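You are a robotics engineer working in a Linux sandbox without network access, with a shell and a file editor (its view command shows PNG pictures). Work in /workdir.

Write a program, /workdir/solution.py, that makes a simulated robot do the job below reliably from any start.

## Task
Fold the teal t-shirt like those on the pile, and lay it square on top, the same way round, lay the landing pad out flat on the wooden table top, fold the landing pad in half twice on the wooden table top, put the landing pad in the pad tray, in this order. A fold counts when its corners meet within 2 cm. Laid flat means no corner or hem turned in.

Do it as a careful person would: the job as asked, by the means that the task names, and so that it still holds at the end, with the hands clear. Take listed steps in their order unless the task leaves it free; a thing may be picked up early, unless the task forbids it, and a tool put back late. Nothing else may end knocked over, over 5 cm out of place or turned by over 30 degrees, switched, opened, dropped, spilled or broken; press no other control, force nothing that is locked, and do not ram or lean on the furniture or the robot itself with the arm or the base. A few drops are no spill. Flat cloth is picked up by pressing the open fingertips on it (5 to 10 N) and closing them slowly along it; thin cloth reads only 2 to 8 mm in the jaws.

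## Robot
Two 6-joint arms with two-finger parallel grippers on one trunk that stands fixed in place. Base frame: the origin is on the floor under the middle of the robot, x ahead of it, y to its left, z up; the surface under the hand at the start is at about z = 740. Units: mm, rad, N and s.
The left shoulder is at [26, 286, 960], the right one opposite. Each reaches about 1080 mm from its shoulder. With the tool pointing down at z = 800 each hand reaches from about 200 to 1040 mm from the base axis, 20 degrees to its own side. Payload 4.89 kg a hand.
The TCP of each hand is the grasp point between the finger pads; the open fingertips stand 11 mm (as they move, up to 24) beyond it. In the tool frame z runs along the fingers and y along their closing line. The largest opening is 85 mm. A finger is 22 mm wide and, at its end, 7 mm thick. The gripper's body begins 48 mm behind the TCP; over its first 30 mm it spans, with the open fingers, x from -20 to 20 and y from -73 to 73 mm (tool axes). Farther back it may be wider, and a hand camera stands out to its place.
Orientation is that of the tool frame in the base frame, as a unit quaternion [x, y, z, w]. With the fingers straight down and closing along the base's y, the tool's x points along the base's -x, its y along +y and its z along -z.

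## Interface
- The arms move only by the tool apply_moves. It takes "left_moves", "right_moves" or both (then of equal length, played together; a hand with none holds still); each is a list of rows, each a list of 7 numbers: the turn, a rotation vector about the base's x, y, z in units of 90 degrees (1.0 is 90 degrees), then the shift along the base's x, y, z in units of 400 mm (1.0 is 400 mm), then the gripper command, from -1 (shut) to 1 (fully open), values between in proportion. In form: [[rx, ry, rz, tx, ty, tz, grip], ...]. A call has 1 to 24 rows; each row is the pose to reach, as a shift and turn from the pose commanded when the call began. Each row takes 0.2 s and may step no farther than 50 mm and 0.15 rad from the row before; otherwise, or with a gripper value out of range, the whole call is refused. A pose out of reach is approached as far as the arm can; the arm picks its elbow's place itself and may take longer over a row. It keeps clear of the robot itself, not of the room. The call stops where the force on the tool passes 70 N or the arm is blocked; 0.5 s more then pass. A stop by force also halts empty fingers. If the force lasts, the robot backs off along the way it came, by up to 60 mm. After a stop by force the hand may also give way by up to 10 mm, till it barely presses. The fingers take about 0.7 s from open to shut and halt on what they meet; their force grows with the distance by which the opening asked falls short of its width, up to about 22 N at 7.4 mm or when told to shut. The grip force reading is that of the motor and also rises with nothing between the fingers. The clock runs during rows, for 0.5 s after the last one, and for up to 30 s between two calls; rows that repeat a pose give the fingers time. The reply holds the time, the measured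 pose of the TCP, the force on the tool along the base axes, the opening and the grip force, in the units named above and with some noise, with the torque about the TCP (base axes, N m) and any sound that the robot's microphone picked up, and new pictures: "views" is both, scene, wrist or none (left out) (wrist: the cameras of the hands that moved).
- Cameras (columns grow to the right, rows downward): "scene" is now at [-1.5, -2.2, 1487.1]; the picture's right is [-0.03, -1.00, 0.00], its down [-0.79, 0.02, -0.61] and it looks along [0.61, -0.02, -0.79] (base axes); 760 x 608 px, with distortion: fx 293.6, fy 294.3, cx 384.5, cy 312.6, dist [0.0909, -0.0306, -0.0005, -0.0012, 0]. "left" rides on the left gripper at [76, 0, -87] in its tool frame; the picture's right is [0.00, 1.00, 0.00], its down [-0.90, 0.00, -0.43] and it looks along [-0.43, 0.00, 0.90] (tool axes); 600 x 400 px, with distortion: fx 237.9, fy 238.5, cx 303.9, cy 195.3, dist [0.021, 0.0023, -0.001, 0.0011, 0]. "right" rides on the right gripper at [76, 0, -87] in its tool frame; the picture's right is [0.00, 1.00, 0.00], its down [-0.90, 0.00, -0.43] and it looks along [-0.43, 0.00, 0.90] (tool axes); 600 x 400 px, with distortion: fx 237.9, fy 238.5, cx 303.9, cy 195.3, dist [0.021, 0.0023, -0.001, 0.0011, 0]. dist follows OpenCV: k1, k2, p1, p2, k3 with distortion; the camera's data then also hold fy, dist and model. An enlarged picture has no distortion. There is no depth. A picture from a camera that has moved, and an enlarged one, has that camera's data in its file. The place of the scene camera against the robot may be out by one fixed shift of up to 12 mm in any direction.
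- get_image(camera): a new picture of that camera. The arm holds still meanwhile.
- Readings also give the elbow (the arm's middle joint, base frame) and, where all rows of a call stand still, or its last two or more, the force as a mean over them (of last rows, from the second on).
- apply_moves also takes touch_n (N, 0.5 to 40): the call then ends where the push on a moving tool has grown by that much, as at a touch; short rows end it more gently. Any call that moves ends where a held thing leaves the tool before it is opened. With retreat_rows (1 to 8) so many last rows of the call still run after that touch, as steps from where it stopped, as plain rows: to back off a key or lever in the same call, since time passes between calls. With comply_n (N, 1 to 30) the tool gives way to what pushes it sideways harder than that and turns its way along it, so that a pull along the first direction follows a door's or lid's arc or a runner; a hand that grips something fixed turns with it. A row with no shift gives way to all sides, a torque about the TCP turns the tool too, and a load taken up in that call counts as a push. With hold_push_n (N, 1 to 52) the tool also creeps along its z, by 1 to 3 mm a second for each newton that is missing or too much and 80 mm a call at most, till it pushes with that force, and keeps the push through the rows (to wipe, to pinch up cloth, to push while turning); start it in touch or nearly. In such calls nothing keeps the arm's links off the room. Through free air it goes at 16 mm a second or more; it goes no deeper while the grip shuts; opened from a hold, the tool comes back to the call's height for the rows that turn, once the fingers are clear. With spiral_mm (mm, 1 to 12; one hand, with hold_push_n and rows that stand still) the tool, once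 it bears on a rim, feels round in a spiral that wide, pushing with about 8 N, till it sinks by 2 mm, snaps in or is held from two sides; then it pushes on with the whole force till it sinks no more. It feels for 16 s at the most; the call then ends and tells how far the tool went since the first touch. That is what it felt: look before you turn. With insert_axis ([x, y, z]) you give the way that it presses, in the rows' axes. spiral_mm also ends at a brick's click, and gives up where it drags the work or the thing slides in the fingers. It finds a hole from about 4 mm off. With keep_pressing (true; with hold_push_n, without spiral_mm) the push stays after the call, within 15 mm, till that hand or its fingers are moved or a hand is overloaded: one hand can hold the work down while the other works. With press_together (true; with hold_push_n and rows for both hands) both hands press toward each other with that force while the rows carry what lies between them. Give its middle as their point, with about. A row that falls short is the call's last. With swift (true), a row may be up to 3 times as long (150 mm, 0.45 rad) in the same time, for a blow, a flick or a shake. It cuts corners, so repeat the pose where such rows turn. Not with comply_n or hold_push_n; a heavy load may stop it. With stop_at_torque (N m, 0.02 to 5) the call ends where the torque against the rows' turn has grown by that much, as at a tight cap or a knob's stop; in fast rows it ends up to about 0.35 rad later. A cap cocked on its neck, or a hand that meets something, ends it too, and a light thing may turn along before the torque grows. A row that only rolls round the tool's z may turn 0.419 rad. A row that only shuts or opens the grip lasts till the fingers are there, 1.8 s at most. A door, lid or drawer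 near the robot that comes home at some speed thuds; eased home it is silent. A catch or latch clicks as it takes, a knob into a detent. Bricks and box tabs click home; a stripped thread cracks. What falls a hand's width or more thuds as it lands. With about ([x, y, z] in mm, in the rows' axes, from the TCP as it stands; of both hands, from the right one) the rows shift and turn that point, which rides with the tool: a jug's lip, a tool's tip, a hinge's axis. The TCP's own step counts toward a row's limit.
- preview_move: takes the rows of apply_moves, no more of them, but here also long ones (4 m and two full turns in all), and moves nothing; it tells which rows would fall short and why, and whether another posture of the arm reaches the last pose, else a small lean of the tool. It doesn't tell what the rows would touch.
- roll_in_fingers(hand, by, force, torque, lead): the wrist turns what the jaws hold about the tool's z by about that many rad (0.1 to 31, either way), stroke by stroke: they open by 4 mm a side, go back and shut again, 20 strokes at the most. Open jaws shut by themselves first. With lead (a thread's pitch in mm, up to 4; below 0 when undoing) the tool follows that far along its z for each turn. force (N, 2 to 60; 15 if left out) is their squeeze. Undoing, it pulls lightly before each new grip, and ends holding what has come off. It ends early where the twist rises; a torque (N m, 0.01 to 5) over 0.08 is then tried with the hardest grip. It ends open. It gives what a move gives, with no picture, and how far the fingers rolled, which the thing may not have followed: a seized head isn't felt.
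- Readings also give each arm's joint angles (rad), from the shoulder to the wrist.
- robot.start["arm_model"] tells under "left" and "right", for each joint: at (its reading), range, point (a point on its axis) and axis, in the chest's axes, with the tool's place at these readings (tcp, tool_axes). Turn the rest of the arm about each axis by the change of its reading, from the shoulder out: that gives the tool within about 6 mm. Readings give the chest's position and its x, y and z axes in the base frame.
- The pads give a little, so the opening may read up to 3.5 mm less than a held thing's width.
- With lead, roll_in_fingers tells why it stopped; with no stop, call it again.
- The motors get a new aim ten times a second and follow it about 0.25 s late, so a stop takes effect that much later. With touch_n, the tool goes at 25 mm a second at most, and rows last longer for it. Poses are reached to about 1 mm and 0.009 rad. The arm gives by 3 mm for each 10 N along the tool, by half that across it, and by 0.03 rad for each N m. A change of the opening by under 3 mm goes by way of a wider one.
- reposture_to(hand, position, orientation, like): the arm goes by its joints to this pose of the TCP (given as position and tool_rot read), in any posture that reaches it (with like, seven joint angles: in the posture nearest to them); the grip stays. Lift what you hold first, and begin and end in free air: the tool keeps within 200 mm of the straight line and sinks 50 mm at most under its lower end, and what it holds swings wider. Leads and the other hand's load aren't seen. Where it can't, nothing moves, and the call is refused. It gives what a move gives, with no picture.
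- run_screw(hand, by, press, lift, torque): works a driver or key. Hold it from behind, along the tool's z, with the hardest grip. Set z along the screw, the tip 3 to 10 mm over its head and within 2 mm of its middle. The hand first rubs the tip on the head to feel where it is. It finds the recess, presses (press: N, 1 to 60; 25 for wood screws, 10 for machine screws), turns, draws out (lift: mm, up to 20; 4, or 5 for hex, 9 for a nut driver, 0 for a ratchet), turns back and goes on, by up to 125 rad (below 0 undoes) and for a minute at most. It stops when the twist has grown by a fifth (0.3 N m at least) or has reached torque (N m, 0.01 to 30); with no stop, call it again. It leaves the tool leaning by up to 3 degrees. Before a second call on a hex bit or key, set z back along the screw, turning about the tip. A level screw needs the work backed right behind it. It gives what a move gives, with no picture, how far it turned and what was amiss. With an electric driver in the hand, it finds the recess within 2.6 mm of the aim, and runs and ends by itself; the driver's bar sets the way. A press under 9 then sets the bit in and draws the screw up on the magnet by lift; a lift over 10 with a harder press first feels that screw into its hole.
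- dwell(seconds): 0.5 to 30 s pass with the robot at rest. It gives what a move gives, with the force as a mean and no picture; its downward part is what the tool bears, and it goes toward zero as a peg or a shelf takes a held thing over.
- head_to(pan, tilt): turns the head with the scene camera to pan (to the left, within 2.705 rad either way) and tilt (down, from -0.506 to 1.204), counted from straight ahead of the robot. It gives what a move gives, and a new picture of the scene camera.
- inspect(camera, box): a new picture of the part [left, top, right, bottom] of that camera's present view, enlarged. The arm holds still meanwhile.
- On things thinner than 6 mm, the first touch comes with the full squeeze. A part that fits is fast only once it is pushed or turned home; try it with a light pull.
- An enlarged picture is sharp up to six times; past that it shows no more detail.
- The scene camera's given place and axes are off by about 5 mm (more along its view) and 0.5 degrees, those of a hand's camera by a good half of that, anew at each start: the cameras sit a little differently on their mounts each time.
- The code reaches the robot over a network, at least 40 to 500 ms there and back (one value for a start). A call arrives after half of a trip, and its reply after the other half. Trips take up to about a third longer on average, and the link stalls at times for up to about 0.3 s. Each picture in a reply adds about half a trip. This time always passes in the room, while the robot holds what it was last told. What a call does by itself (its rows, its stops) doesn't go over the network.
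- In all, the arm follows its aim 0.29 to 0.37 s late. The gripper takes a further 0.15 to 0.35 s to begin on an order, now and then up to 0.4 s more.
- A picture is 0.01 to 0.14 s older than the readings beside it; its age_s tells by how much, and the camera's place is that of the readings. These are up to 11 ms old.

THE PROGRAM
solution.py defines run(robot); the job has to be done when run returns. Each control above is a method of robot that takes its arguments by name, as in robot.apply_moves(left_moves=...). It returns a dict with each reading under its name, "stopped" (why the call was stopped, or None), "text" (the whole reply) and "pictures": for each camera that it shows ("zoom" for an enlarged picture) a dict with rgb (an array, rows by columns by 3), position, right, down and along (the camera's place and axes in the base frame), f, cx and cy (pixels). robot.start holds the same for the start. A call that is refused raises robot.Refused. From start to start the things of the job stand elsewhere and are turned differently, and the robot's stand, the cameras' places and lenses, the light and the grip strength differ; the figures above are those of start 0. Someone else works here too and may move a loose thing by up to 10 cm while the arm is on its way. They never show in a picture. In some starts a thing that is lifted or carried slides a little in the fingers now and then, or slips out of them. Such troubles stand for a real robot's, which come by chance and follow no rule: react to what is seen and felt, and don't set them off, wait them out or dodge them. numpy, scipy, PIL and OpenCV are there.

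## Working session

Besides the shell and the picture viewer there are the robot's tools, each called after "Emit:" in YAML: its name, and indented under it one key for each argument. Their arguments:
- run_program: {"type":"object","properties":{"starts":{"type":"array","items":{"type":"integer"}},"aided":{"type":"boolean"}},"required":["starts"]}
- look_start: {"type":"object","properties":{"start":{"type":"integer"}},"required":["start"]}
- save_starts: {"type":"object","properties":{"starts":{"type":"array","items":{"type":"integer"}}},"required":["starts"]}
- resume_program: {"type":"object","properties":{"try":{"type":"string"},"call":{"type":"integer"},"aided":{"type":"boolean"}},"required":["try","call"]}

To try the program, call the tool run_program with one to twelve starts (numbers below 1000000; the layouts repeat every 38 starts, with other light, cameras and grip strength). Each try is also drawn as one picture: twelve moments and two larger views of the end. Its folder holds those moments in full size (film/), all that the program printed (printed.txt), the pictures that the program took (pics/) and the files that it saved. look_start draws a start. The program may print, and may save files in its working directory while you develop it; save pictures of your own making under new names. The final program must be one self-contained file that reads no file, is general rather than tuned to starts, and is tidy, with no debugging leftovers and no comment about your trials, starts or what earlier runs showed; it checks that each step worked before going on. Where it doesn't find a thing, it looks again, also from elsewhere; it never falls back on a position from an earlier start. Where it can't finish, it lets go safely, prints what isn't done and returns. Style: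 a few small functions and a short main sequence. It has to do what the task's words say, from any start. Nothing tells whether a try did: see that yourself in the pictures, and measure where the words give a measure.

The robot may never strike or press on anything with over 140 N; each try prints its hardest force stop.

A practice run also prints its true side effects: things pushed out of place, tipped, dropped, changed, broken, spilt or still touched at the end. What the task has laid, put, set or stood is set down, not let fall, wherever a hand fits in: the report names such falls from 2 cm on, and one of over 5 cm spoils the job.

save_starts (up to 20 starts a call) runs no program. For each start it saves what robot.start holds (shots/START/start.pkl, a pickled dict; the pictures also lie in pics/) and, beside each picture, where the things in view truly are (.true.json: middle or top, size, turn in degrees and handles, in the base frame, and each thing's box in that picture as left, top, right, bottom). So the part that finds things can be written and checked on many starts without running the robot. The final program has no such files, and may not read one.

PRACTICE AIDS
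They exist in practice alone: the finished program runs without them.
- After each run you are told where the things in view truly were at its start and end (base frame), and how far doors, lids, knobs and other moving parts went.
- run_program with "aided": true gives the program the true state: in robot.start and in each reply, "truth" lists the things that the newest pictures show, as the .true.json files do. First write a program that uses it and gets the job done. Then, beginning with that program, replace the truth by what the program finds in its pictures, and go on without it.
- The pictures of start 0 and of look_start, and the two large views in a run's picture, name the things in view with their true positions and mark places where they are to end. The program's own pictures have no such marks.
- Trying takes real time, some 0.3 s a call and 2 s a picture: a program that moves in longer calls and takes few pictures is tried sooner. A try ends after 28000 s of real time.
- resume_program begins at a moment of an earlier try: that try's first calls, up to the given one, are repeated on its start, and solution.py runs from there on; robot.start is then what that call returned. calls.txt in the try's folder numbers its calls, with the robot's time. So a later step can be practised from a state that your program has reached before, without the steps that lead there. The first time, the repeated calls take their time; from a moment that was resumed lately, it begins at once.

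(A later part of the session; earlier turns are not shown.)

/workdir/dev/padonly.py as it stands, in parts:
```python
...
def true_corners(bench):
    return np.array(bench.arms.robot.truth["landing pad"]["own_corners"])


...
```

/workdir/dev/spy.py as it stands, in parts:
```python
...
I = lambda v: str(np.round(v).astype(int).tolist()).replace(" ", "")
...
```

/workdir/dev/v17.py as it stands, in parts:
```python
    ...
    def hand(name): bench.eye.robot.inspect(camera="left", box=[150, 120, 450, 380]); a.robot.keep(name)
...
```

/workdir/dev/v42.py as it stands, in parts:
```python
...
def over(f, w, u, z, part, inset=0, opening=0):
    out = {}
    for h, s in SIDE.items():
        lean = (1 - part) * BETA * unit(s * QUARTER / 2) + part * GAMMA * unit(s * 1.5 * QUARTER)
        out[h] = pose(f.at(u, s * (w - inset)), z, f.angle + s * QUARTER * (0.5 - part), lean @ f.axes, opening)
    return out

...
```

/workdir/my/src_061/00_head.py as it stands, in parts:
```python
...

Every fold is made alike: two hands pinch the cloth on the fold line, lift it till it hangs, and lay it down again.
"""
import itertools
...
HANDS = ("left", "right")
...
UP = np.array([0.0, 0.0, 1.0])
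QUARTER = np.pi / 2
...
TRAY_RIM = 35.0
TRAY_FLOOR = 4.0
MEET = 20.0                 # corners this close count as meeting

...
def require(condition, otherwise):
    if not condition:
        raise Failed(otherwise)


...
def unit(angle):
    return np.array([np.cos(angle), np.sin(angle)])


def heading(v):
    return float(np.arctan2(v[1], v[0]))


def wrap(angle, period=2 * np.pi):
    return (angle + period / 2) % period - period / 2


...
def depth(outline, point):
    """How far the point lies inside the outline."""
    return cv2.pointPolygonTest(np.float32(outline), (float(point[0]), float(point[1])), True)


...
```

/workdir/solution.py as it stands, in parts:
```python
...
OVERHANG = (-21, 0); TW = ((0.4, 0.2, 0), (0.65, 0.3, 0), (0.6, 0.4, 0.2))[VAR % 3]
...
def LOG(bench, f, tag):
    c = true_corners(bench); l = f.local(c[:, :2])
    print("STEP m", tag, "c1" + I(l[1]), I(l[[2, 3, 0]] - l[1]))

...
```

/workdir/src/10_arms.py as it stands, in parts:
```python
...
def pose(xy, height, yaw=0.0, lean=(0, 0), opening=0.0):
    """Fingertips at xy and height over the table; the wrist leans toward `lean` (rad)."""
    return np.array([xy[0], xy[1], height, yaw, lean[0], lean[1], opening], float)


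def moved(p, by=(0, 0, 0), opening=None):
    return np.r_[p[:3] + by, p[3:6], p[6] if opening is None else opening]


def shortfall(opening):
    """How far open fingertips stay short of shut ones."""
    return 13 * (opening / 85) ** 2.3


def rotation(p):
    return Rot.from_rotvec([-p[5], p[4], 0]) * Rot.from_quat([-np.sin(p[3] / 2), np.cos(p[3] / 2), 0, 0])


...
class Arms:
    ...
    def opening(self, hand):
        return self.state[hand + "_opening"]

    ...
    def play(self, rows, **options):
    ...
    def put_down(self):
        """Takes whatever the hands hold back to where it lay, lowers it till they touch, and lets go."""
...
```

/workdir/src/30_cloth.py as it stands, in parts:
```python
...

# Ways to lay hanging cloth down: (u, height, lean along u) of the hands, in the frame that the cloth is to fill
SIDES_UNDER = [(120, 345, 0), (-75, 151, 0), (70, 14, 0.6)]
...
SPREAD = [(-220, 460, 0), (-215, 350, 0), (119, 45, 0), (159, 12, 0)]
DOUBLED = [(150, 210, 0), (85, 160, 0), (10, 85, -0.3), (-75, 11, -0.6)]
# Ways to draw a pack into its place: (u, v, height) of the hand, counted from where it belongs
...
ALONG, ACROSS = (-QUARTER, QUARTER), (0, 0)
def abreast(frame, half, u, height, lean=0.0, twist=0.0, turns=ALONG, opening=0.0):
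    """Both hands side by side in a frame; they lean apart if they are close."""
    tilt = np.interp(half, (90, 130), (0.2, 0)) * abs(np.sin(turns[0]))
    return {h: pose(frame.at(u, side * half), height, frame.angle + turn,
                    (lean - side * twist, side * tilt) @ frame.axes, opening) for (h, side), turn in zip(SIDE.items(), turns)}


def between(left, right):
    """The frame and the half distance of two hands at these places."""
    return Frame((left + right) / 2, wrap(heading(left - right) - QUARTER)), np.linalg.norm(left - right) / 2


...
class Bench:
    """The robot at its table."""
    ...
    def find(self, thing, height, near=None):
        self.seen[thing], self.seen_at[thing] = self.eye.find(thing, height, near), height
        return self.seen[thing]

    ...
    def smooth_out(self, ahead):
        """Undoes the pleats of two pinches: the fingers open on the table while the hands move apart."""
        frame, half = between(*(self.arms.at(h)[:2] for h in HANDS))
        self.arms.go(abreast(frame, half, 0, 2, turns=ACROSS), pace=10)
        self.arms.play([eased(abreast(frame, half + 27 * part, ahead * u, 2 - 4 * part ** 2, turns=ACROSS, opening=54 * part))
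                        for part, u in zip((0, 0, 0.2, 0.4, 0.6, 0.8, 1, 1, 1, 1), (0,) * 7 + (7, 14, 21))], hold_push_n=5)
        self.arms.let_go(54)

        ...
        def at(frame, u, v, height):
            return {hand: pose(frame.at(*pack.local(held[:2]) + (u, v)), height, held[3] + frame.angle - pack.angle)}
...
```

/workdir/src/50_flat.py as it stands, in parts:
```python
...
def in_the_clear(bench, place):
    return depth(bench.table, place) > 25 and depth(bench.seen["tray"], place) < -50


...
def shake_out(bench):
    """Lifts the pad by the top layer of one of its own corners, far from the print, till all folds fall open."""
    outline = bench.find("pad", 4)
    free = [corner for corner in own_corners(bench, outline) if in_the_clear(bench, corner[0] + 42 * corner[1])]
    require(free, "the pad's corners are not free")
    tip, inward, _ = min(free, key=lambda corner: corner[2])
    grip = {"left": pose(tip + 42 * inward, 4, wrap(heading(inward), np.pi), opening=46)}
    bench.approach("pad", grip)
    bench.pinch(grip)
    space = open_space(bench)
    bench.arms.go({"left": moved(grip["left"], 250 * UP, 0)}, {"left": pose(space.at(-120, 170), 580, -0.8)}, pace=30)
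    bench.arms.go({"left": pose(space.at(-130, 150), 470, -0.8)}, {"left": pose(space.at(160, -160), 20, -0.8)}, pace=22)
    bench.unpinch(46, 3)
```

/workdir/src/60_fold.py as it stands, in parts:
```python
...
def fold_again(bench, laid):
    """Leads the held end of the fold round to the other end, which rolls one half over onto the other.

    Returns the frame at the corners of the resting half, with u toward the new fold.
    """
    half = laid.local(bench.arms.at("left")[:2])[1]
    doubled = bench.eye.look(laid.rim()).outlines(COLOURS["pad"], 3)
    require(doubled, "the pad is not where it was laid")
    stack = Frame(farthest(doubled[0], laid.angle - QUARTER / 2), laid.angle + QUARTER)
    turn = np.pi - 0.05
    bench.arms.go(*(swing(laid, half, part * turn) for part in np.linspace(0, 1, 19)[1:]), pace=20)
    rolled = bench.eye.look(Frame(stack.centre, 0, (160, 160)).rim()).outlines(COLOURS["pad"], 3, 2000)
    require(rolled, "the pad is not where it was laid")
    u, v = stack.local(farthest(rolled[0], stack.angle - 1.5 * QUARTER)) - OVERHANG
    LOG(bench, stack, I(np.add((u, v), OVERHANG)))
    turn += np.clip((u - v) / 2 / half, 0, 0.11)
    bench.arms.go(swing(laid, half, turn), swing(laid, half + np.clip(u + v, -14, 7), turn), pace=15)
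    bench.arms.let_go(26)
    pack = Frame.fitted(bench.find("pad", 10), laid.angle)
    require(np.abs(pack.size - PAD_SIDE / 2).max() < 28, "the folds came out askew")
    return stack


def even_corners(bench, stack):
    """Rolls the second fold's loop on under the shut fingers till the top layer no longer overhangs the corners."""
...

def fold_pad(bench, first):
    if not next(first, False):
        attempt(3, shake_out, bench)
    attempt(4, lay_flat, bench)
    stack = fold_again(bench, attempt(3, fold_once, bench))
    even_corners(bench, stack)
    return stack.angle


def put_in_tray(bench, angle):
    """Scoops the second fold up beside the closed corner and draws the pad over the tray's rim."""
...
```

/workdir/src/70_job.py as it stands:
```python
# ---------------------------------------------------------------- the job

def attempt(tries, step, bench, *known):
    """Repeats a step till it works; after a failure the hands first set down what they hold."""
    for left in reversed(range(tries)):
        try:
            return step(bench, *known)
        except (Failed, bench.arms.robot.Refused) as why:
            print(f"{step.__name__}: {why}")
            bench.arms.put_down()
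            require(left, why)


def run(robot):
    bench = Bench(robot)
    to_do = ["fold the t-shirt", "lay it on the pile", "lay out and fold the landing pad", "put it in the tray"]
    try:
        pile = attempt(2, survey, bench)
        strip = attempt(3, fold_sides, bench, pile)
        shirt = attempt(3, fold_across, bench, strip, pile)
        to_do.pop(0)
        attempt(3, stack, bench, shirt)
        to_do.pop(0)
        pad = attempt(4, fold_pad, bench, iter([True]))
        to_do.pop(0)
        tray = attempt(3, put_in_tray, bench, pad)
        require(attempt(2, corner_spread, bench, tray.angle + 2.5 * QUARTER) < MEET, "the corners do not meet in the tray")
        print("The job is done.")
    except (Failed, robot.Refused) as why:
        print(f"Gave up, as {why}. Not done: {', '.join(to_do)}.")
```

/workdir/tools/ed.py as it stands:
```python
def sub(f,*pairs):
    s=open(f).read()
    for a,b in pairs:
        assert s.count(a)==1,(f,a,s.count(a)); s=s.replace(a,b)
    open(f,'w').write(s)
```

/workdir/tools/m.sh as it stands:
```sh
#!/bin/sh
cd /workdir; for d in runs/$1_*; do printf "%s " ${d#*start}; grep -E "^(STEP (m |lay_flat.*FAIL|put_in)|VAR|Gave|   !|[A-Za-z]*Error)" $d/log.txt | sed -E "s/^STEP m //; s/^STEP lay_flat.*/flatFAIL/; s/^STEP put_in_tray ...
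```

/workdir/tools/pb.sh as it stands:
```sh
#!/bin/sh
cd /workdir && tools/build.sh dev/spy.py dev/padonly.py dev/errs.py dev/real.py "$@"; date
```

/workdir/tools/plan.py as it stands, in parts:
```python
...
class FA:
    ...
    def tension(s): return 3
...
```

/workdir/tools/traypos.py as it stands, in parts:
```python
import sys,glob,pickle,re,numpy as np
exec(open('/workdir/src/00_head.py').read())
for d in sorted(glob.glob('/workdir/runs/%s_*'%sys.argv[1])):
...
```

```bash
cd /workdir; ls runs/068_start117/pics | grep png | head -14; for f in $(grep -l "passed its limit" runs/0[5-6]*/log.txt); do echo "== $f"; grep -B2 -A2 "passed its limit" $f | grep -v TRUE | cut -c1-130 | head -4; done | head -90
```

```text
000_left.png
000_right.png
000_scene.png
002_scene.png
003_zoom.png
004_zoom.png
005_zoom.png
012_zoom.png
013_zoom.png
014_zoom.png
015_zoom.png
016_zoom.png
017_zoom.png
020_zoom.png
== runs/055_start737/log.txt
       #100 t=206 w=860 l [320,208,833] F[-1,0,0] o48.4 g0 r [344,-83,830] F[0,0,0] o47.8 g0
       #102 t=209 w=863 l [320,207,763] F[-1,0,3] o48.4 g0 r [346,-79,765] F[0,1,-1] o47.8 g0
   ! call 103 stopped in row 7 (left hand): the force on the tool passed its limit at 70 N (the readings are from after the stop);
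   hold #103 t=212 w=868 l [323,186,766] F[-2,0,8] o3.2 g8 r [346,-58,766] F[0,0,2] o2.9 g4
== runs/056_start723/log.txt
       #105 t=182 w=781 l [273,160,765] F[0,0,7] o48.8 g1 r [284,-124,763] F[-1,1,5] o48.7 g1
   ! call 106 stopped in row 7 (right hand): the force on the tool passed its limit at 70 N (the readings are from after the stop)
   hold #106 t=186 w=788 l [274,139,768] F[-1,0,6] o2.7 g11 r [284,-102,766] F[-1,-1,2] o2.3 g43
== runs/056_start728/log.txt
       #93 t=180 w=735 l [379,393,831] F[-1,-1,0] o48.5 g0 r [329,97,832] F[-1,1,0] o48.2 g0
       #95 t=183 w=738 l [380,393,763] F[1,2,2] o48.5 g1 r [328,95,763] F[0,1,2] o48.2 g0
   ! call 96 stopped in row 7 (left hand): the force on the tool passed its limit at 70 N (the readings are from after the stop); 
   hold #96 t=186 w=744 l [375,372,766] F[-4,0,-2] o2.9 g13 r [332,116,766] F[0,0,1] o2.9 g12
== runs/056_start732/log.txt
       #94 t=148 w=708 l [392,404,832] F[0,0,0] o47.9 g0 r [356,109,831] F[0,0,1] o47.6 g0
       #96 t=150 w=710 l [393,403,763] F[1,-1,1] o47.9 g0 r [357,110,763] F[-2,0,5] o47.6 g1
   ! call 97 stopped in row 7 (left hand): the force on the tool passed its limit at 70 N (the readings are from after the stop); 
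   hold #97 t=153 w=716 l [390,383,766] F[-4,0,0] o2.3 g25 r [360,131,766] F[1,1,2] o2.8 g8
== runs/057_start92/log.txt
       #44 t=62 w=156 l [407,290,833] F[0,-1,1] o48.1 g0 r [370,-8,833] F[0,0,0] o48.2 g0
       #46 t=64 w=158 l [404,291,763] F[-4,-1,11] o48.6 g1 r [371,-8,763] F[1,0,1] o48.2 g0
   ! call 47 stopped in row 7 (left hand): the force on the tool passed its limit at 70 N (the readings are from after the stop); 
   hold #47 t=67 w=162 l [402,270,766] F[-2,0,1] o3.1 g6 r [374,13,766] F[-1,0,2] o3.2 g4
== runs/058_start92/log.txt
       #24 t=49 w=118 l [398,288,832] F[0,-1,0] o48.1 g0 r [372,-10,832] F[0,1,0] o48.5 g0
       #26 t=51 w=121 l [401,287,763] F[0,-2,3] o49.0 g1 r [372,-11,763] F[-1,-2,5] o48.9 g1
   ! call 27 stopped in row 7 (left hand): the force on the tool passed its limit at 70 N (the readings are from after the stop); 
   hold #27 t=53 w=126 l [399,266,766] F[-1,1,8] o2.7 g5 r [375,10,766] F[0,0,1] o2.8 g10
== runs/059_start92/log.txt
       #24 t=47 w=131 l [398,286,832] F[0,0,0] o48.5 g0 r [370,-11,832] F[0,1,0] o48.5 g0
       #26 t=50 w=135 l [401,288,763] F[0,-2,4] o48.2 g1 r [372,-12,763] F[0,-1,4] o48.5 g1
   ! call 27 stopped in row 7 (left hand): the force on the tool passed its limit at 70 N (the readings are from after the stop); 
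   hold #27 t=53 w=141 l [400,267,766] F[-3,1,13] o2.3 g37 r [374,8,766] F[1,0,1] o3.0 g5
== runs/060_start76/log.txt
   hold #44 t=80 w=211 l [401,76,766] F[0,1,5] o2.6 g5 r [400,-178,766] F[2,0,0] o2.5 g6
   ! call 45 stopped in row 1 (right hand): the force on the tool passed its limit at 70 N (the readings are from after the stop);
       #45 t=81 w=212 l [402,76,766] F[-1,0,2] o2.6 g5 r [401,-178,766] F[0,0,1] o2.5 g6
       #46 t=82 w=217 l [401,75,824] F[0,0,0] o2.6 g5 r [400,-177,823] F[0,0,0] o2.5 g5
== runs/060_start92/log.txt
       #24 t=47 w=143 l [400,287,832] F[0,0,0] o48.5 g0 r [371,-13,833] F[-1,0,-1] o48.1 g0
       #26 t=49 w=146 l [401,287,762] F[-4,1,10] o48.6 g1 r [372,-11,763] F[-1,-1,5] o48.1 g0
   ! call 27 stopped in row 7 (left hand): the force on the tool passed its limit at 70 N (the readings are from after the stop); 
   hold #27 t=52 w=151 l [399,266,766] F[0,0,2] o2.9 g12 r [375,10,766] F[0,0,2] o2.7 g15
== runs/061_start76/log.txt
       #41 t=75 w=195 l [400,96,831] F[0,0,0] o48.2 g0 r [398,-198,831] F[0,1,0] o48.5 g0
       #43 t=77 w=197 l [401,96,763] F[-2,1,5] o48.2 g0 r [399,-199,763] F[0,-1,6] o48.6 g0
   ! call 44 stopped in row 7 (right hand): the force on the tool passed its limit at 70 N (the readings are from after the stop);
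   hold #44 t=80 w=205 l [400,74,766] F[0,1,3] o2.9 g4 r [400,-177,766] F[2,0,2] o2.7 g10
== runs/061_start92/log.txt
       #24 t=45 w=119 l [402,290,832] F[0,0,0] o47.9 g0 r [371,-5,832] F[0,0,0] o48.4 g0
       #26 t=47 w=122 l [405,291,763] F[-1,0,2] o48.7 g2 r [371,-7,763] F[-3,-1,8] o48.7 g1
   ! call 27 stopped in row 7 (left hand): the force on the tool passed its limit at 70 N (the readings are from after the stop); 
   hold #27 t=50 w=128 l [404,270,766] F[0,0,1] o2.9 g8 r [374,15,766] F[-1,-1,6] o2.7 g10
== runs/062_start77/log.txt
       #34 t=75 w=193 l [592,-91,766] F[-1,0,0] o48.5 g0 r [306,-142,763] F[1,0,3] o48.3 g0
   ! call 35 stopped in row 7 (right hand): the force on the tool passed its limit at 70 N (the readings are from after the stop);
   hold #35 t=78 w=199 l [570,-96,766] F[0,0,0] o2.7 g8 r [328,-138,766] F[0,0,6] o2.7 g8
== runs/062_start92/log.txt
       #24 t=49 w=154 l [399,288,834] F[0,-1,0] o47.8 g0 r [370,-10,833] F[1,0,0] o48.0 g0
       #26 t=51 w=157 l [400,290,763] F[-1,0,4] o48.8 g3 r [369,-9,763] F[-3,0,8] o48.0 g0
   ! call 27 stopped in row 7 (left hand): the force on the tool passed its limit at 70 N (the readings are from after the stop); 
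   hold #27 t=54 w=162 l [398,268,766] F[0,0,3] o2.7 g5 r [372,14,766] F[-1,-1,4] o2.8 g14
== runs/063_start76/log.txt
       #45 t=77 w=223 l [404,99,831] F[1,1,1] o48.3 g0 r [400,-196,830] F[0,1,1] o48.7 g0
       #47 t=79 w=225 l [405,99,763] F[-1,-1,5] o48.3 g1 r [401,-197,763] F[-1,-1,4] o48.7 g0
   ! call 48 stopped in row 7 (right hand): the force on the tool passed its limit at 70 N (the readings are from after the stop);
   hold #48 t=82 w=233 l [406,76,766] F[0,1,3] o1.9 g26 r [402,-174,766] F[1,0,2] o2.4 g27
== runs/064_start84/log.txt
   hold #35 t=71 w=218 l [366,105,766] F[0,1,2] o2.9 g5 r [393,-159,766] F[1,0,5] o2.9 g5
   ! call 36 stopped in row 1 (right hand): the force on the tool passed its limit at 70 N (the readings are from after the stop);
       #36 t=72 w=222 l [366,105,766] F[0,0,2] o2.9 g5 r [393,-159,766] F[1,0,1] o2.9 g4
       #37 t=74 w=226 l [366,107,825] F[1,0,0] o2.9 g5 r [393,-160,823] F[1,0,-1] o2.9 g5
== runs/065_start1027/log.txt
       #101 t=172 w=767 l [594,-105,832] F[0,0,0] o48.4 g0 r [306,-144,830] F[0,0,1] o48.6 g0
       #103 t=173 w=769 l [592,-104,763] F[0,1,2] o48.8 g1 r [308,-144,763] F[0,-1,0] o48.6 g0
   ! call 104 stopped in row 7 (right hand): the force on the tool passed its limit at 70 N (the readings are from after the stop)
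   hold #104 t=177 w=776 l [570,-107,766] F[0,0,3] o2.5 g17 r [331,-141,766] F[0,0,2] o2.7 g8
== runs/066_start77/log.txt
       #67 t=144 w=326 l [354,4,763] F[0,0,1] o48.4 g0 r [447,-290,764] F[0,-1,1] o48.6 g0
   ! call 68 stopped in row 7 (right hand): the force on the tool passed its limit at 70 N (the readings are from after the stop);
   hold #68 t=148 w=334 l [361,-18,766] F[-2,0,3] o2.8 g4 r [440,-268,766] F[0,1,1] o2.7 g7
== runs/066_start91/log.txt
       #67 t=153 w=335 l [298,-60,763] F[-1,2,7] o48.8 g0 r [392,-353,764] F[0,0,0] o48.1 g0
   ! call 68 stopped in row 7 (right hand): the force on the tool passed its limit at 70 N (the readings are from after the stop);
   hold #68 t=156 w=341 l [306,-83,766] F[-1,0,2] o4.4 g2 r [386,-331,767] F[1,0,2] o10.8 g0
== runs/067_start77/log.txt
       #34 t=75 w=209 l [603,-96,765] F[0,1,0] o48.5 g0 r [304,-148,763] F[0,0,2] o48.9 g0
   ! call 35 stopped in row 7 (right hand): the force on the tool passed its limit at 70 N (the readings are from after the stop);
   hold #35 t=78 w=215 l [580,-100,766] F[0,0,3] o3.3 g3 r [327,-143,766] F[0,0,1] o2.7 g7
```

```bash
cd /workdir; tools/m.sh 068 | sed -E 's/   ! call[^;]*;//g' | cut -c1-420; python3 tools/tow2.py 068; cat dev/real.py
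```

```text
104 (0.4,0.2,0); short by 0.0 mm and 0; short by 0.0 mm and ;[12,1] [9,1];[-6,-9] c1[8,-2] (-12,3 17,-11 -14,-10);free (-12,3 3,-1 -28,2) 32 z43;t (-12,3 4,0 -16,-4) 21 z40;TRAY (-3,8 13,7 -3,1) max 17 FAIL budget;Gave up budget;
114 (0.6,0.4,0.2);[12,3] [7,9];[-3,-13] c1[6,7] (-9,-8 14,-21 -9,-21);free (-9,-8 -1,-7 -29,-2) 29 z48;t (-9,-8 -1,-7 -9,-18) 20 z45;TRAY (-5,-2 -3,0 -9,-10) max 14 ok;
117 (0.6,0.4,0.2); the commanded pose i; the commanded pose i; the commanded pose ; the commanded pose ;[16,-4] [2,16];[-4,-12] c1[3,12] (-3,-15 11,-25 -8,-26);free (-3,-15 1,-16 -25,-12) 28 z35;t (-3,-15 -1,-16 -2,-27) 27 z37;TRAY (1,-14 5,-13 15,-22) max 27 FAIL budget;Gave up budget;
140 (0.65,0.3,0);[10,1] [8,6];[-14,-8] c1[7,6] (-12,-2 -1,-14 -20,-15);free (-12,-2 -4,-10 -23,-10) 25 z35;t (-12,-2 -4,-10 -11,-18) 22 z35;TRAY (-14,1 -7,-1 -13,-9) max 17 ok;
77 (0.6,0.4,0.2); the commanded pose i;[19,4] [5,8];[-15,-5] c1[3,10] (-16,0 4,-19 -20,-17);free (-16,0 -3,-12 -26,-8) 27 z50;t (-16,-1 -1,-11 -24,-10) 26 z49;TRAY (-15,5 0,9 -4,11) max 16 ok;
78 (0.65,0.3,0);[11,1] [9,8];[-10,-9] c1[8,6] (-17,-1 1,-16 -18,-16);free (-16,-1 -7,-9 -27,-8) 28 z53;t (-17,-1 -7,-9 -13,-17) 22 z51;TRAY (-14,8 3,-2 2,-13) max 27 ok;
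80 (0.4,0.2,0);[13,0] [7,3];[-12,-8] c1[6,1] (-13,1 0,-11 -18,-13);free (-13,1 -8,-3 -26,-3) 27 z41;t (-13,0 -8,-3 -12,-13) 19 z39;TRAY (-1,4 2,1 -2,-8) max 13 ok;
83 (0.4,0.2,0);[13,0] [8,6];[-12,-12] c1[6,5] (-12,-1 -2,-13 -19,-18);free (-12,-1 -10,-3 -27,-6) 28 z39;t (-12,-1 -10,-3 -11,-17) 21 z38;TRAY (-11,3 -7,9 -8,-5) max 14 ok;
84 (0.4,0.2,0);[12,-2] [7,3];[-10,-13] c1[6,-1] (-11,2 2,-9 -16,-14);free (-11,2 -11,2 -29,0) 29 z40;t (-11,2 -11,2 -10,-14) 18 z39;TRAY (4,5 2,11 4,-5) max 16 ok;
89 (0.6,0.4,0.2);[9,1] [6,8];[-12,-10] c1[7,5] (-15,1 -2,-15 -19,-16);free (-15,1 -13,-5 -30,-5) 31 z49;t (-16,0 -13,-5 -22,-12) 25 z47;TRAY (-8,7 -10,11 -13,5) max 15 ok;
91 (0.65,0.3,0);[14,3] [10,10];[0,-18] c1[6,7] (-11,-7 6,-21 -7,-24);free (-11,-7 -14,-2 -28,-3) 28 z36;t (-12,-7 -14,-3 -14,-13) 20 z37;TRAY (-9,7 -11,15 -10,9) max 19 ok;
98 (0.65,0.3,0);[13,0] [9,14];[-7,-12] c1[8,12] (-17,-6 5,-26 -15,-27);free (-18,-6 -10,-13 -29,-12) 32 z47;t (-16,-7 -8,-14 -23,-16) 28 z45;TRAY (-12,6 2,3 1,-7) max 19 ok;
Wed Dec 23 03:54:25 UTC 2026
068  104 tray-0.3 z40 | u-257 dir1.5 lag0.56 ; u0 dir0.3 lag-0.05 | before 12,-3 16,-3 -5,-7 | change c1 c3 c0 -9,-4 1,3 6,-1
068  114 tray0.2 z45 | u-302 dir0.8 lag0.23 ; u0 dir0.3 lag-0.04 | before 9,8 9,1 1,-10 | change c1 c3 c0 -4,-5 -5,2 -2,2
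068  117 tray0.0 z37 | u0 dir0.9 lag0.30 | before 3,15 3,-2 1,-12 | change c1 c3 c0 0,-1 1,1 10,0
068  140 tray-0.1 z35 | u-296 dir1.2 lag0.38 ; u0 dir0.3 lag-0.02 | before 12,3 8,-8 2,-16 | change c1 c3 c0 2,-3 -1,7 0,6
068   77 tray0.0 z49 | u-255 dir1.5 lag0.23 ; u0 dir0.3 lag-0.40 | before 16,2 15,-10 -9,-9 | change c1 c3 c0 -1,-2 -3,18 17,18
068   78 tray0.3 z51 | u-304 dir0.6 lag0.05 ; u0 dir0.3 lag-0.25 | before 17,1 10,-7 4,-15 | change c1 c3 c0 -1,-5 8,2 16,-1
068   80 tray0.5 z39 | u-305 dir-0.1 lag-0.25 ; u0 dir0.3 lag-0.18 | before 13,0 5,-3 1,-14 | change c1 c3 c0 -11,-3 -2,1 1,2
068   83 tray0.1 z38 | u-305 dir1.2 lag0.39 ; u0 dir0.3 lag-0.06 | before 12,1 2,-2 1,-16 | change c1 c3 c0 -1,-4 0,8 2,8
068   84 tray-0.3 z39 | u-254 dir1.7 lag0.61 ; u0 dir0.3 lag-0.03 | before 11,-2 0,0 1,-16 | change c1 c3 c0 -14,-3 -2,6 0,6
068   89 tray-0.3 z47 | u-300 dir1.5 lag0.32 ; u0 dir0.3 lag-0.22 | before 16,0 3,-5 -6,-12 | change c1 c3 c0 -6,-5 -6,8 1,8
068   91 tray0.7 z37 | u-303 dir0.1 lag-0.25 ; u0 dir0.3 lag-0.29 | before 12,7 -2,4 -2,-6 | change c1 c3 c0 -2,-12 -2,3 1,8
068   98 tray0.6 z45 | u-304 dir0.2 lag-0.35 ; u0 dir0.3 lag-0.47 | before 16,7 9,-7 -7,-9 | change c1 c3 c0 -3,-7 5,11 25,3

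def quick_survey(bench):
    s = bench.arms.robot; s.bench = bench
    bench.eye.error = np.array(ERRS[K])
    bench.arms.park(); bench.eye.turn(0)
    bench.table = hull(np.vstack(bench.eye.look().outlines(["wood"], 0)))
    bench.seen["pile"] = Frame(np.add(s.truth["wooden table top"]["top"][:2], (-160, -405)), 0, (229, 189)).rim()

def run(robot):
    bench = Bench(Spy(robot))
    try:
        quick_survey(bench); dump(bench); trial(bench)
    except Exception as e:
        print("Gave up", traceback.format_exc()[-600:] if not isinstance(e, (Failed, TimeoutError)) else e)

def trial(bench):
    pad = attempt(1, fold_pad, bench, iter([True]))
    tray = attempt(2, put_in_tray, bench, pad)
    corner_spread(bench, tray.angle + 2.5 * QUARTER)

def m(bench, f, tag, pic=False):
    view = bench.eye.look(Frame(f.at(80, 80), f.angle, (260, 260)).rim(), 10)
    if pic: bench.arms.robot.keep(tag)
    c = true_corners(bench); l = f.local(c[:, :2]); top = bench.arms.robot.truth["landing pad"]["top_z"] - 740
    print("STEP m", tag, I(l[[2, 3, 0]] - l[1]), "%.0f" % spread(c), "z%d" % top)
    return view, l
```

View /workdir/my/m2.png

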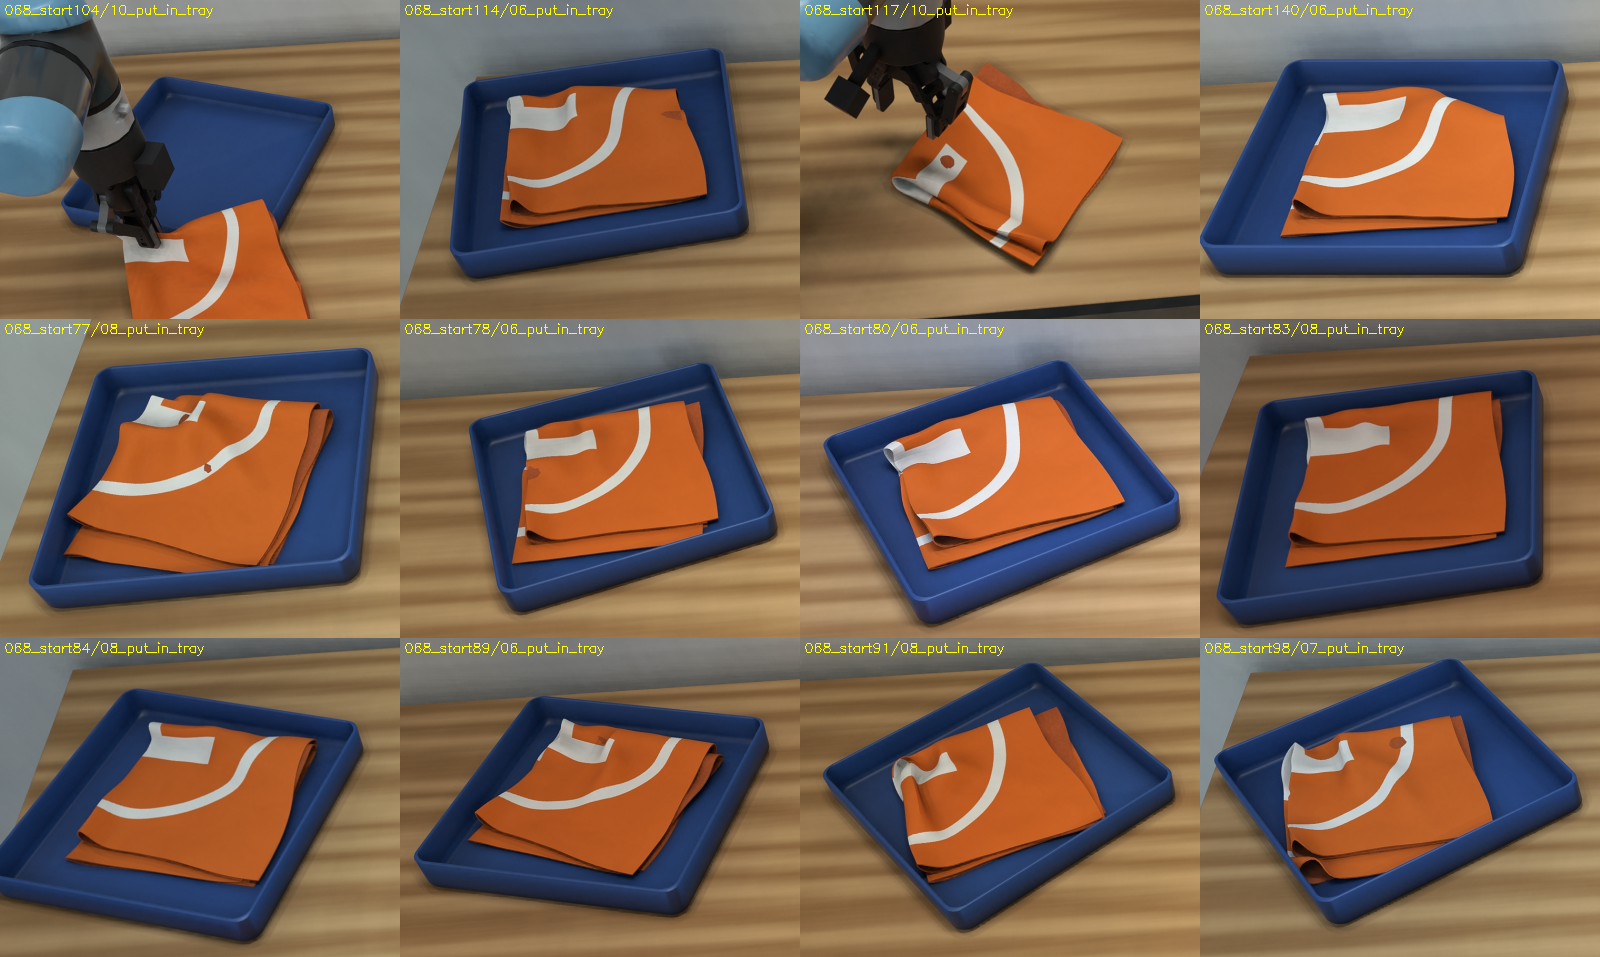

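```bash
cd /workdir; for r in 064 066 067 068; do for d in runs/${r}_*; do grep -h "^STEP corner_spread" $d/log.txt | sed -E "s/.*apart/${d#runs/} apart/; s/ top.*//"; done; done; ls runs/068_start78
```

```text
066_start104 apart 22 up [[-19,14],[6,6],[-2,2]] max 26
066_start118 apart 3 up [[0,7],[1,9],[0,-5]] max 14
066_start140 apart 13 up [[-16,4],[-6,7],[-7,0]] max 17
066_start77 apart 25 up [[-13,13],[-1,19],[-15,21]] max 27
066_start78 apart 22 up [[-16,7],[-6,21],[-11,17]] max 22
066_start80 apart 3 up [[-6,5],[-2,7],[-9,1]] max 11
066_start81 apart 17 up [[-12,13],[-11,17],[-8,11]] max 20
066_start83 apart 3 up [[-15,10],[1,-3],[-15,-4]] max 20
066_start84 apart 17 up [[-16,7],[-5,19],[-9,13]] max 20
066_start89 apart 17 up [[-15,7],[-2,15],[-9,12]] max 17
066_start91 apart 26 up [[-25,-1],[-5,-24],[-22,-27]] max 36
066_start98 apart 7 up [[2,2],[3,9],[-5,3]] max 10
067_start104 apart 51 up [[6,6],[-15,35],[2,-10]] max 48
067_start114 apart 45 up [[7,3],[-21,37],[-10,-7]] max 46
067_start117 apart 56 up [[6,5],[-27,38],[-6,-13]] max 55
067_start140 apart 58 up [[8,5],[-23,34],[-1,-17]] max 56
067_start77 apart 45 up [[6,7],[-19,36],[-3,-6]] max 44
067_start78 apart 48 up [[8,4],[-16,39],[7,-1]] max 46
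067_start80 apart 50 up [[8,5],[-21,37],[-7,-11]] max 50
067_start83 apart 48 up [[7,3],[-18,34],[-5,-11]] max 48
067_start84 apart 14 up [[5,4],[113,52],[9,-11]] max 124
067_start89 apart 65 up [[6,6],[-32,39],[7,-16]] max 67
067_start91 apart 53 up [[2,7],[-19,36],[7,-9]] max 52
067_start98 apart 67 up [[9,3],[-25,40],[1,-21]] max 66
068_start114 apart 3 up [[-5,-2],[-3,0],[-9,-10]] max 14
068_start140 apart 3 up [[-14,1],[-7,-1],[-13,-9]] max 17
068_start77 apart 16 up [[-15,5],[0,9],[-4,11]] max 16
068_start78 apart 27 up [[-14,8],[3,-2],[2,-13]] max 27
068_start80 apart 3 up [[-1,4],[2,1],[-2,-8]] max 13
068_start83 apart 3 up [[-11,3],[-7,9],[-8,-5]] max 14
068_start84 apart 7 up [[4,5],[2,11],[4,-5]] max 16
068_start89 apart 3 up [[-8,7],[-10,11],[-13,5]] max 15
068_start91 apart 6 up [[-9,7],[-11,15],[-10,9]] max 19
068_start98 apart 22 up [[-12,6],[2,3],[1,-7]] max 19
01_hang_out.pkl
01_hang_out.png
02_lay_flat.pkl
02_lay_flat.png
03_fold_once.pkl
03_fold_once.png
04_fold_again.pkl
04_fold_again.png
05_even_corners.pkl
05_even_corners.png
06_put_in_tray.pkl
06_put_in_tray.png
07_corner_spread.pkl
07_corner_spread.png
calls.txt
film
film.png
log.txt
pics
printed.txt
solution.py
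```

```bash
cd /workdir; cp -r src old/src068; cat dev/padonly.py; python3 - <<'E'
exec(open('tools/ed.py').read())
print(open('tools/ed.py').read())
E
```

```text
def dump(bench):
    a = bench.arms
    o = bench.find("t-shirt", 3); c = o.mean(0); p = bench.seen["pile"].mean(0)
    a.go({"right": pose(c, 100, 0, opening=48)}, {"right": pose(c, 0, 0, opening=48)})
    now = a.at("right"); a.play([{"right": moved(now, opening=x)} for x in (48, 0, 0)], hold_push_n=7.5)
    a.go({"right": pose(c + (0, -100), 330)}, {"right": pose(p + (0, -200), 330)}, {"right": pose(p + (0, -200), 300, opening=60)}, pace=46)
    del bench.seen["t-shirt"]

def snap(bench, name, places, height=10):
    bench.eye.look(places, height); bench.arms.robot.keep(name)

def run(robot):
    bench = Bench(Spy(robot))
    try:
        survey(bench); dump(bench); trial(bench)
    except Exception as e:
        print("Gave up", traceback.format_exc()[-600:] if not isinstance(e, Failed) else e)

STARTS = [76, 78, 79, 80, 83, 84, 85, 86, 88, 89, 92, 98]
VAR = STARTS.index(K) if K in STARTS else 0

def hand_snap(bench, name, hands=HANDS, box=(100, 30, 500, 330)):
    for h in hands:
        bench.eye.robot.inspect(camera=h, box=list(box)); bench.arms.robot.keep(name + "_" + h)

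def true_corners(bench):
    return np.array(bench.arms.robot.truth["landing pad"]["own_corners"])


def trial(bench, first=True):
    pad = attempt(1, fold_pad, bench, iter([first]))
    tray = attempt(2, put_in_tray, bench, pad)
    attempt(2, even_corners, bench, tray.angle + 2.5 * QUARTER, TRAY_FLOOR)
    bench.find("pad", 10); bench.arms.robot.keep("end")

def note(bench, tag, f, pic=True):
    arms = bench.arms
    bench.eye.look(Frame(f.centre, f.angle, (380, 260)).rim(), 40)
    if pic: arms.robot.keep(tag)
    c = true_corners(bench)
    print("STEP", tag, I(f.local(c[:, :2])), I(c[:, 2] - 740), "d03", I(np.r_[f.local(c[0, :2]) - f.local(c[3, :2]), c[0, 2] - c[3, 2]]), "d12", I(np.r_[f.local(c[1, :2]) - f.local(c[2, :2]), c[1, 2] - c[2, 2]]), arms.opening("left"), arms.opening("right"), "T %.1f" % arms.tension(), "top", arms.robot.truth["landing pad"]["top_z"] - 740)

def sub(f,*pairs):
    s=open(f).read()
    for a,b in pairs:
        assert s.count(a)==1,(f,a,s.count(a)); s=s.replace(a,b)
    open(f,'w').write(s)
```

```bash
cd /workdir; python3 - <<'E'
exec(open('tools/ed.py').read())
sub('src/00_head.py',
 ("Every fold is made alike: two hands pinch the cloth on the fold line, lift it till it hangs, and lay it down again.\n",
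  "For a fold, two hands pinch the cloth on the fold line, lift it till it hangs, and lay it down again;\nonly the pad's second fold is rolled over. The folded things are drawn into their places by one hand.\n"),
 ("MEET = 20.0 ", "OVERHANG = (-18.0, 3.0)     # where the pad's top corner lies when the inner ones meet\nMEET = 20.0 "))
sub('src/30_cloth.py',
 ("(u, height, lean along u) of the hands, in the frame that the cloth is to fill", "(u, height, lean along u, opposed lean) of the hands, in the frame that it is to fill"),
 ("DOUBLED = [(150, 210, 0), (85, 160, 0), (10, 85, -0.3), (-75, 11, -0.6)]", "DOUBLED = [(150, 210, 0, 0.4), (85, 160, 0, 0.4), (10, 85, -0.3, 0.2), (-75, 11, -0.6, 0)]"))
sub('src/50_flat.py',
 ('depth(bench.seen["tray"], place) < -50', 'abs(depth(bench.seen["tray"], place)) > 50'),
 ('''    free = [corner for corner in own_corners(bench, outline) if in_the_clear(bench, corner[0] + 42 * corner[1])]
    require(free, "the pad's corners are not free")
    tip, inward, _ = min(free, key=lambda corner: corner[2])
    grip = {"left": pose(tip + 42 * inward, 4, wrap(heading(inward), np.pi), opening=46)}
''','''    grips = [(doubt + inset, {"left": pose(tip + inset * inward, 7, wrap(heading(inward), np.pi), opening=46)})
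             for tip, inward, doubt in own_corners(bench, outline) for inset in (45, 65)
             if in_the_clear(bench, tip + inset * inward)]
    require(grips, "the pad's corners are not free")
    grip = min(grips, key=lambda choice: choice[0])[1]
'''))
sub('src/60_fold.py',
 ("    LOG(bench, stack, I(np.add((u, v), OVERHANG)))\n", ""),
 ('''def fold_pad(bench, first):
    if not next(first, False):
        attempt(3, shake_out, bench)
    attempt(4, lay_flat, bench)
    stack = fold_again(bench, attempt(3, fold_once, bench))
    even_corners(bench, stack)
    return stack.angle


''',''))
open('src/70_job.py','w').write('''

# ---------------------------------------------------------------- the job

def attempt(tries, step, bench, *known, undo=None):
    """Repeats a step till it works; after a failure the hands set down what they hold, and undo what was begun."""
    for go in range(1, tries + 1):
        try:
            if undo and go > 1:
                attempt(3, undo, bench)
            return step(bench, *known)
        except (Failed, bench.arms.robot.Refused) as why:
            print(f"{step.__name__}: {why}")
            bench.arms.put_down()
            require(go < tries, why)


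def put_pad_away(bench):
    attempt(3, lay_flat, bench)
    stack = fold_again(bench, attempt(3, fold_once, bench))
    even_corners(bench, stack)
    tray = attempt(3, put_in_tray, bench, stack.angle)
    require(attempt(2, corner_spread, bench, tray.angle + 2.5 * QUARTER) < MEET, "the corners do not meet in the tray")


def run(robot):
    bench = Bench(robot)
    to_do = ["fold the t-shirt", "lay it on the pile", "lay out and fold the landing pad and put it in its tray"]
    try:
        pile = attempt(2, survey, bench)
        strip = attempt(3, fold_sides, bench, pile)
        shirt = attempt(3, fold_across, bench, strip, pile)
        to_do.pop(0)
        attempt(3, stack, bench, shirt)
        to_do.pop(0)
        attempt(4, put_pad_away, bench, undo=shake_out)
        print("The job is done.")
    except (Failed, robot.Refused) as why:
        print(f"Gave up, as {why}. Not done: {'; '.join(to_do)}.")
''')
E
head -c 200 src/60_fold.py | od -c | head -3; head -c 20 old/src068/70_job.py | od -c | head -2; tail -c 30 src/60_fold.py | od -c
cat > dev/x.py <<'E'

STARTS = [76, 78, 79, 80, 83, 84, 85, 86, 88, 89, 92, 117]
VAR = STARTS.index(K); BUDGET = 330
WAYS = ["base", "slow", "push5", "lift"]

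def pinch2(self, grips, toward, way):
    arms = self.arms
    arms.go({h: moved(p, rotation(p).apply(shortfall(p[6]) * UP)) for h, p in grips.items()}, pace=25)
    now = arms.laden = {h: arms.at(h) for h in grips}
    shut = {h: moved(p, opening=0) for h, p in now.items()}
    parts = {"slow": (0, 0, 0.3, 0.55, 0.75, 0.85, 0.92, 1), "lift": (0, 0, 0.33, 0.67, 0.83, 0.83)}.get(way, (0, 0, 0.33, 0.67, 1, 1, 1))
    for h, p in now.items():
        jaws = unit(p[3] + QUARTER)
        shut[h][:2] += np.sign((toward - p[:2]) @ jaws) * (p[6] / 2 - 1.5) * jaws
    stops = []
    def note(): stops.append("S" if arms.state["stopped"] else "%d" % max(np.linalg.norm(arms.state[h + "_wrist_force"]) for h in HANDS))
    arms.play([{h: p + part * (shut[h] - p) for h, p in now.items()} for part in parts], hold_push_n=5 if way == "push5" else 7.5); note()
    if way == "lift":
        arms.play([{h: moved(arms.at(h), 3 * UP, o) for h in grips} for o in (8, 0, 0)])
    else:
        arms.play([{h: moved(arms.at(h), 1.5 * UP) for h in grips}] * 3)
    note()
    return stops

def trial(bench):
    bench.find("tray", TRAY_RIM - 10)
    attempt(2, spread_out, bench)
    arms = bench.arms
    for i in range(12):
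        way = WAYS[(i + VAR) % 4]
        c = true_corners(bench)[:, :2]; mid = c.mean(0)
        near = sorted(c[np.argsort(c[:, 0])[:2]], key=lambda p: -p[1])
        edge, half = between(*near)
        g = [p + 22 * unit(heading(mid - p)) - s * 17 * edge.axes[1] for p, s in zip(near, (1, -1))]
        frame, half = between(*g)
        grips = abreast(frame, half, 0, 2, turns=ACROSS, opening=48)
        arms.go({h: moved(p, 50 * UP) for h, p in grips.items()})
        stops = pinch2(bench, grips, frame.centre, way)
        arms.go(*[abreast(frame, half - 19, 0, 60, turns=ACROSS)] * 2)
        print("STEP m", way, *stops, "o%.1f,%.1f" % (arms.opening("left"), arms.opening("right")), "T%.0f" % arms.tension())
        bench.smooth_out(-0.2)
E
tools/pb.sh dev/x.py
```

```text
0000000   #       -   -   -   -   -   -   -   -   -   -   -   -   -   -
0000020   -   -   -   -   -   -   -   -   -   -   -   -   -   -   -   -
*
0000000   #       -   -   -   -   -   -   -   -   -   -   -   -   -   -
0000020   -   -   -   -
0000000   o   r       a       i   n       t   i   p   s       f   o   r
0000020       b       i   n       t   i   p   s   )  \n  \n  \n
0000036
1161 solution.py
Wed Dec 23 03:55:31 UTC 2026
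```

```bash
cd /workdir; sed -i '1,2d' src/70_job.py; head -2 src/70_job.py; tools/pb.sh dev/x.py
```

```text
# ---------------------------------------------------------------- the job

1159 solution.py
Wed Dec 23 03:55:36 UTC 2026
```

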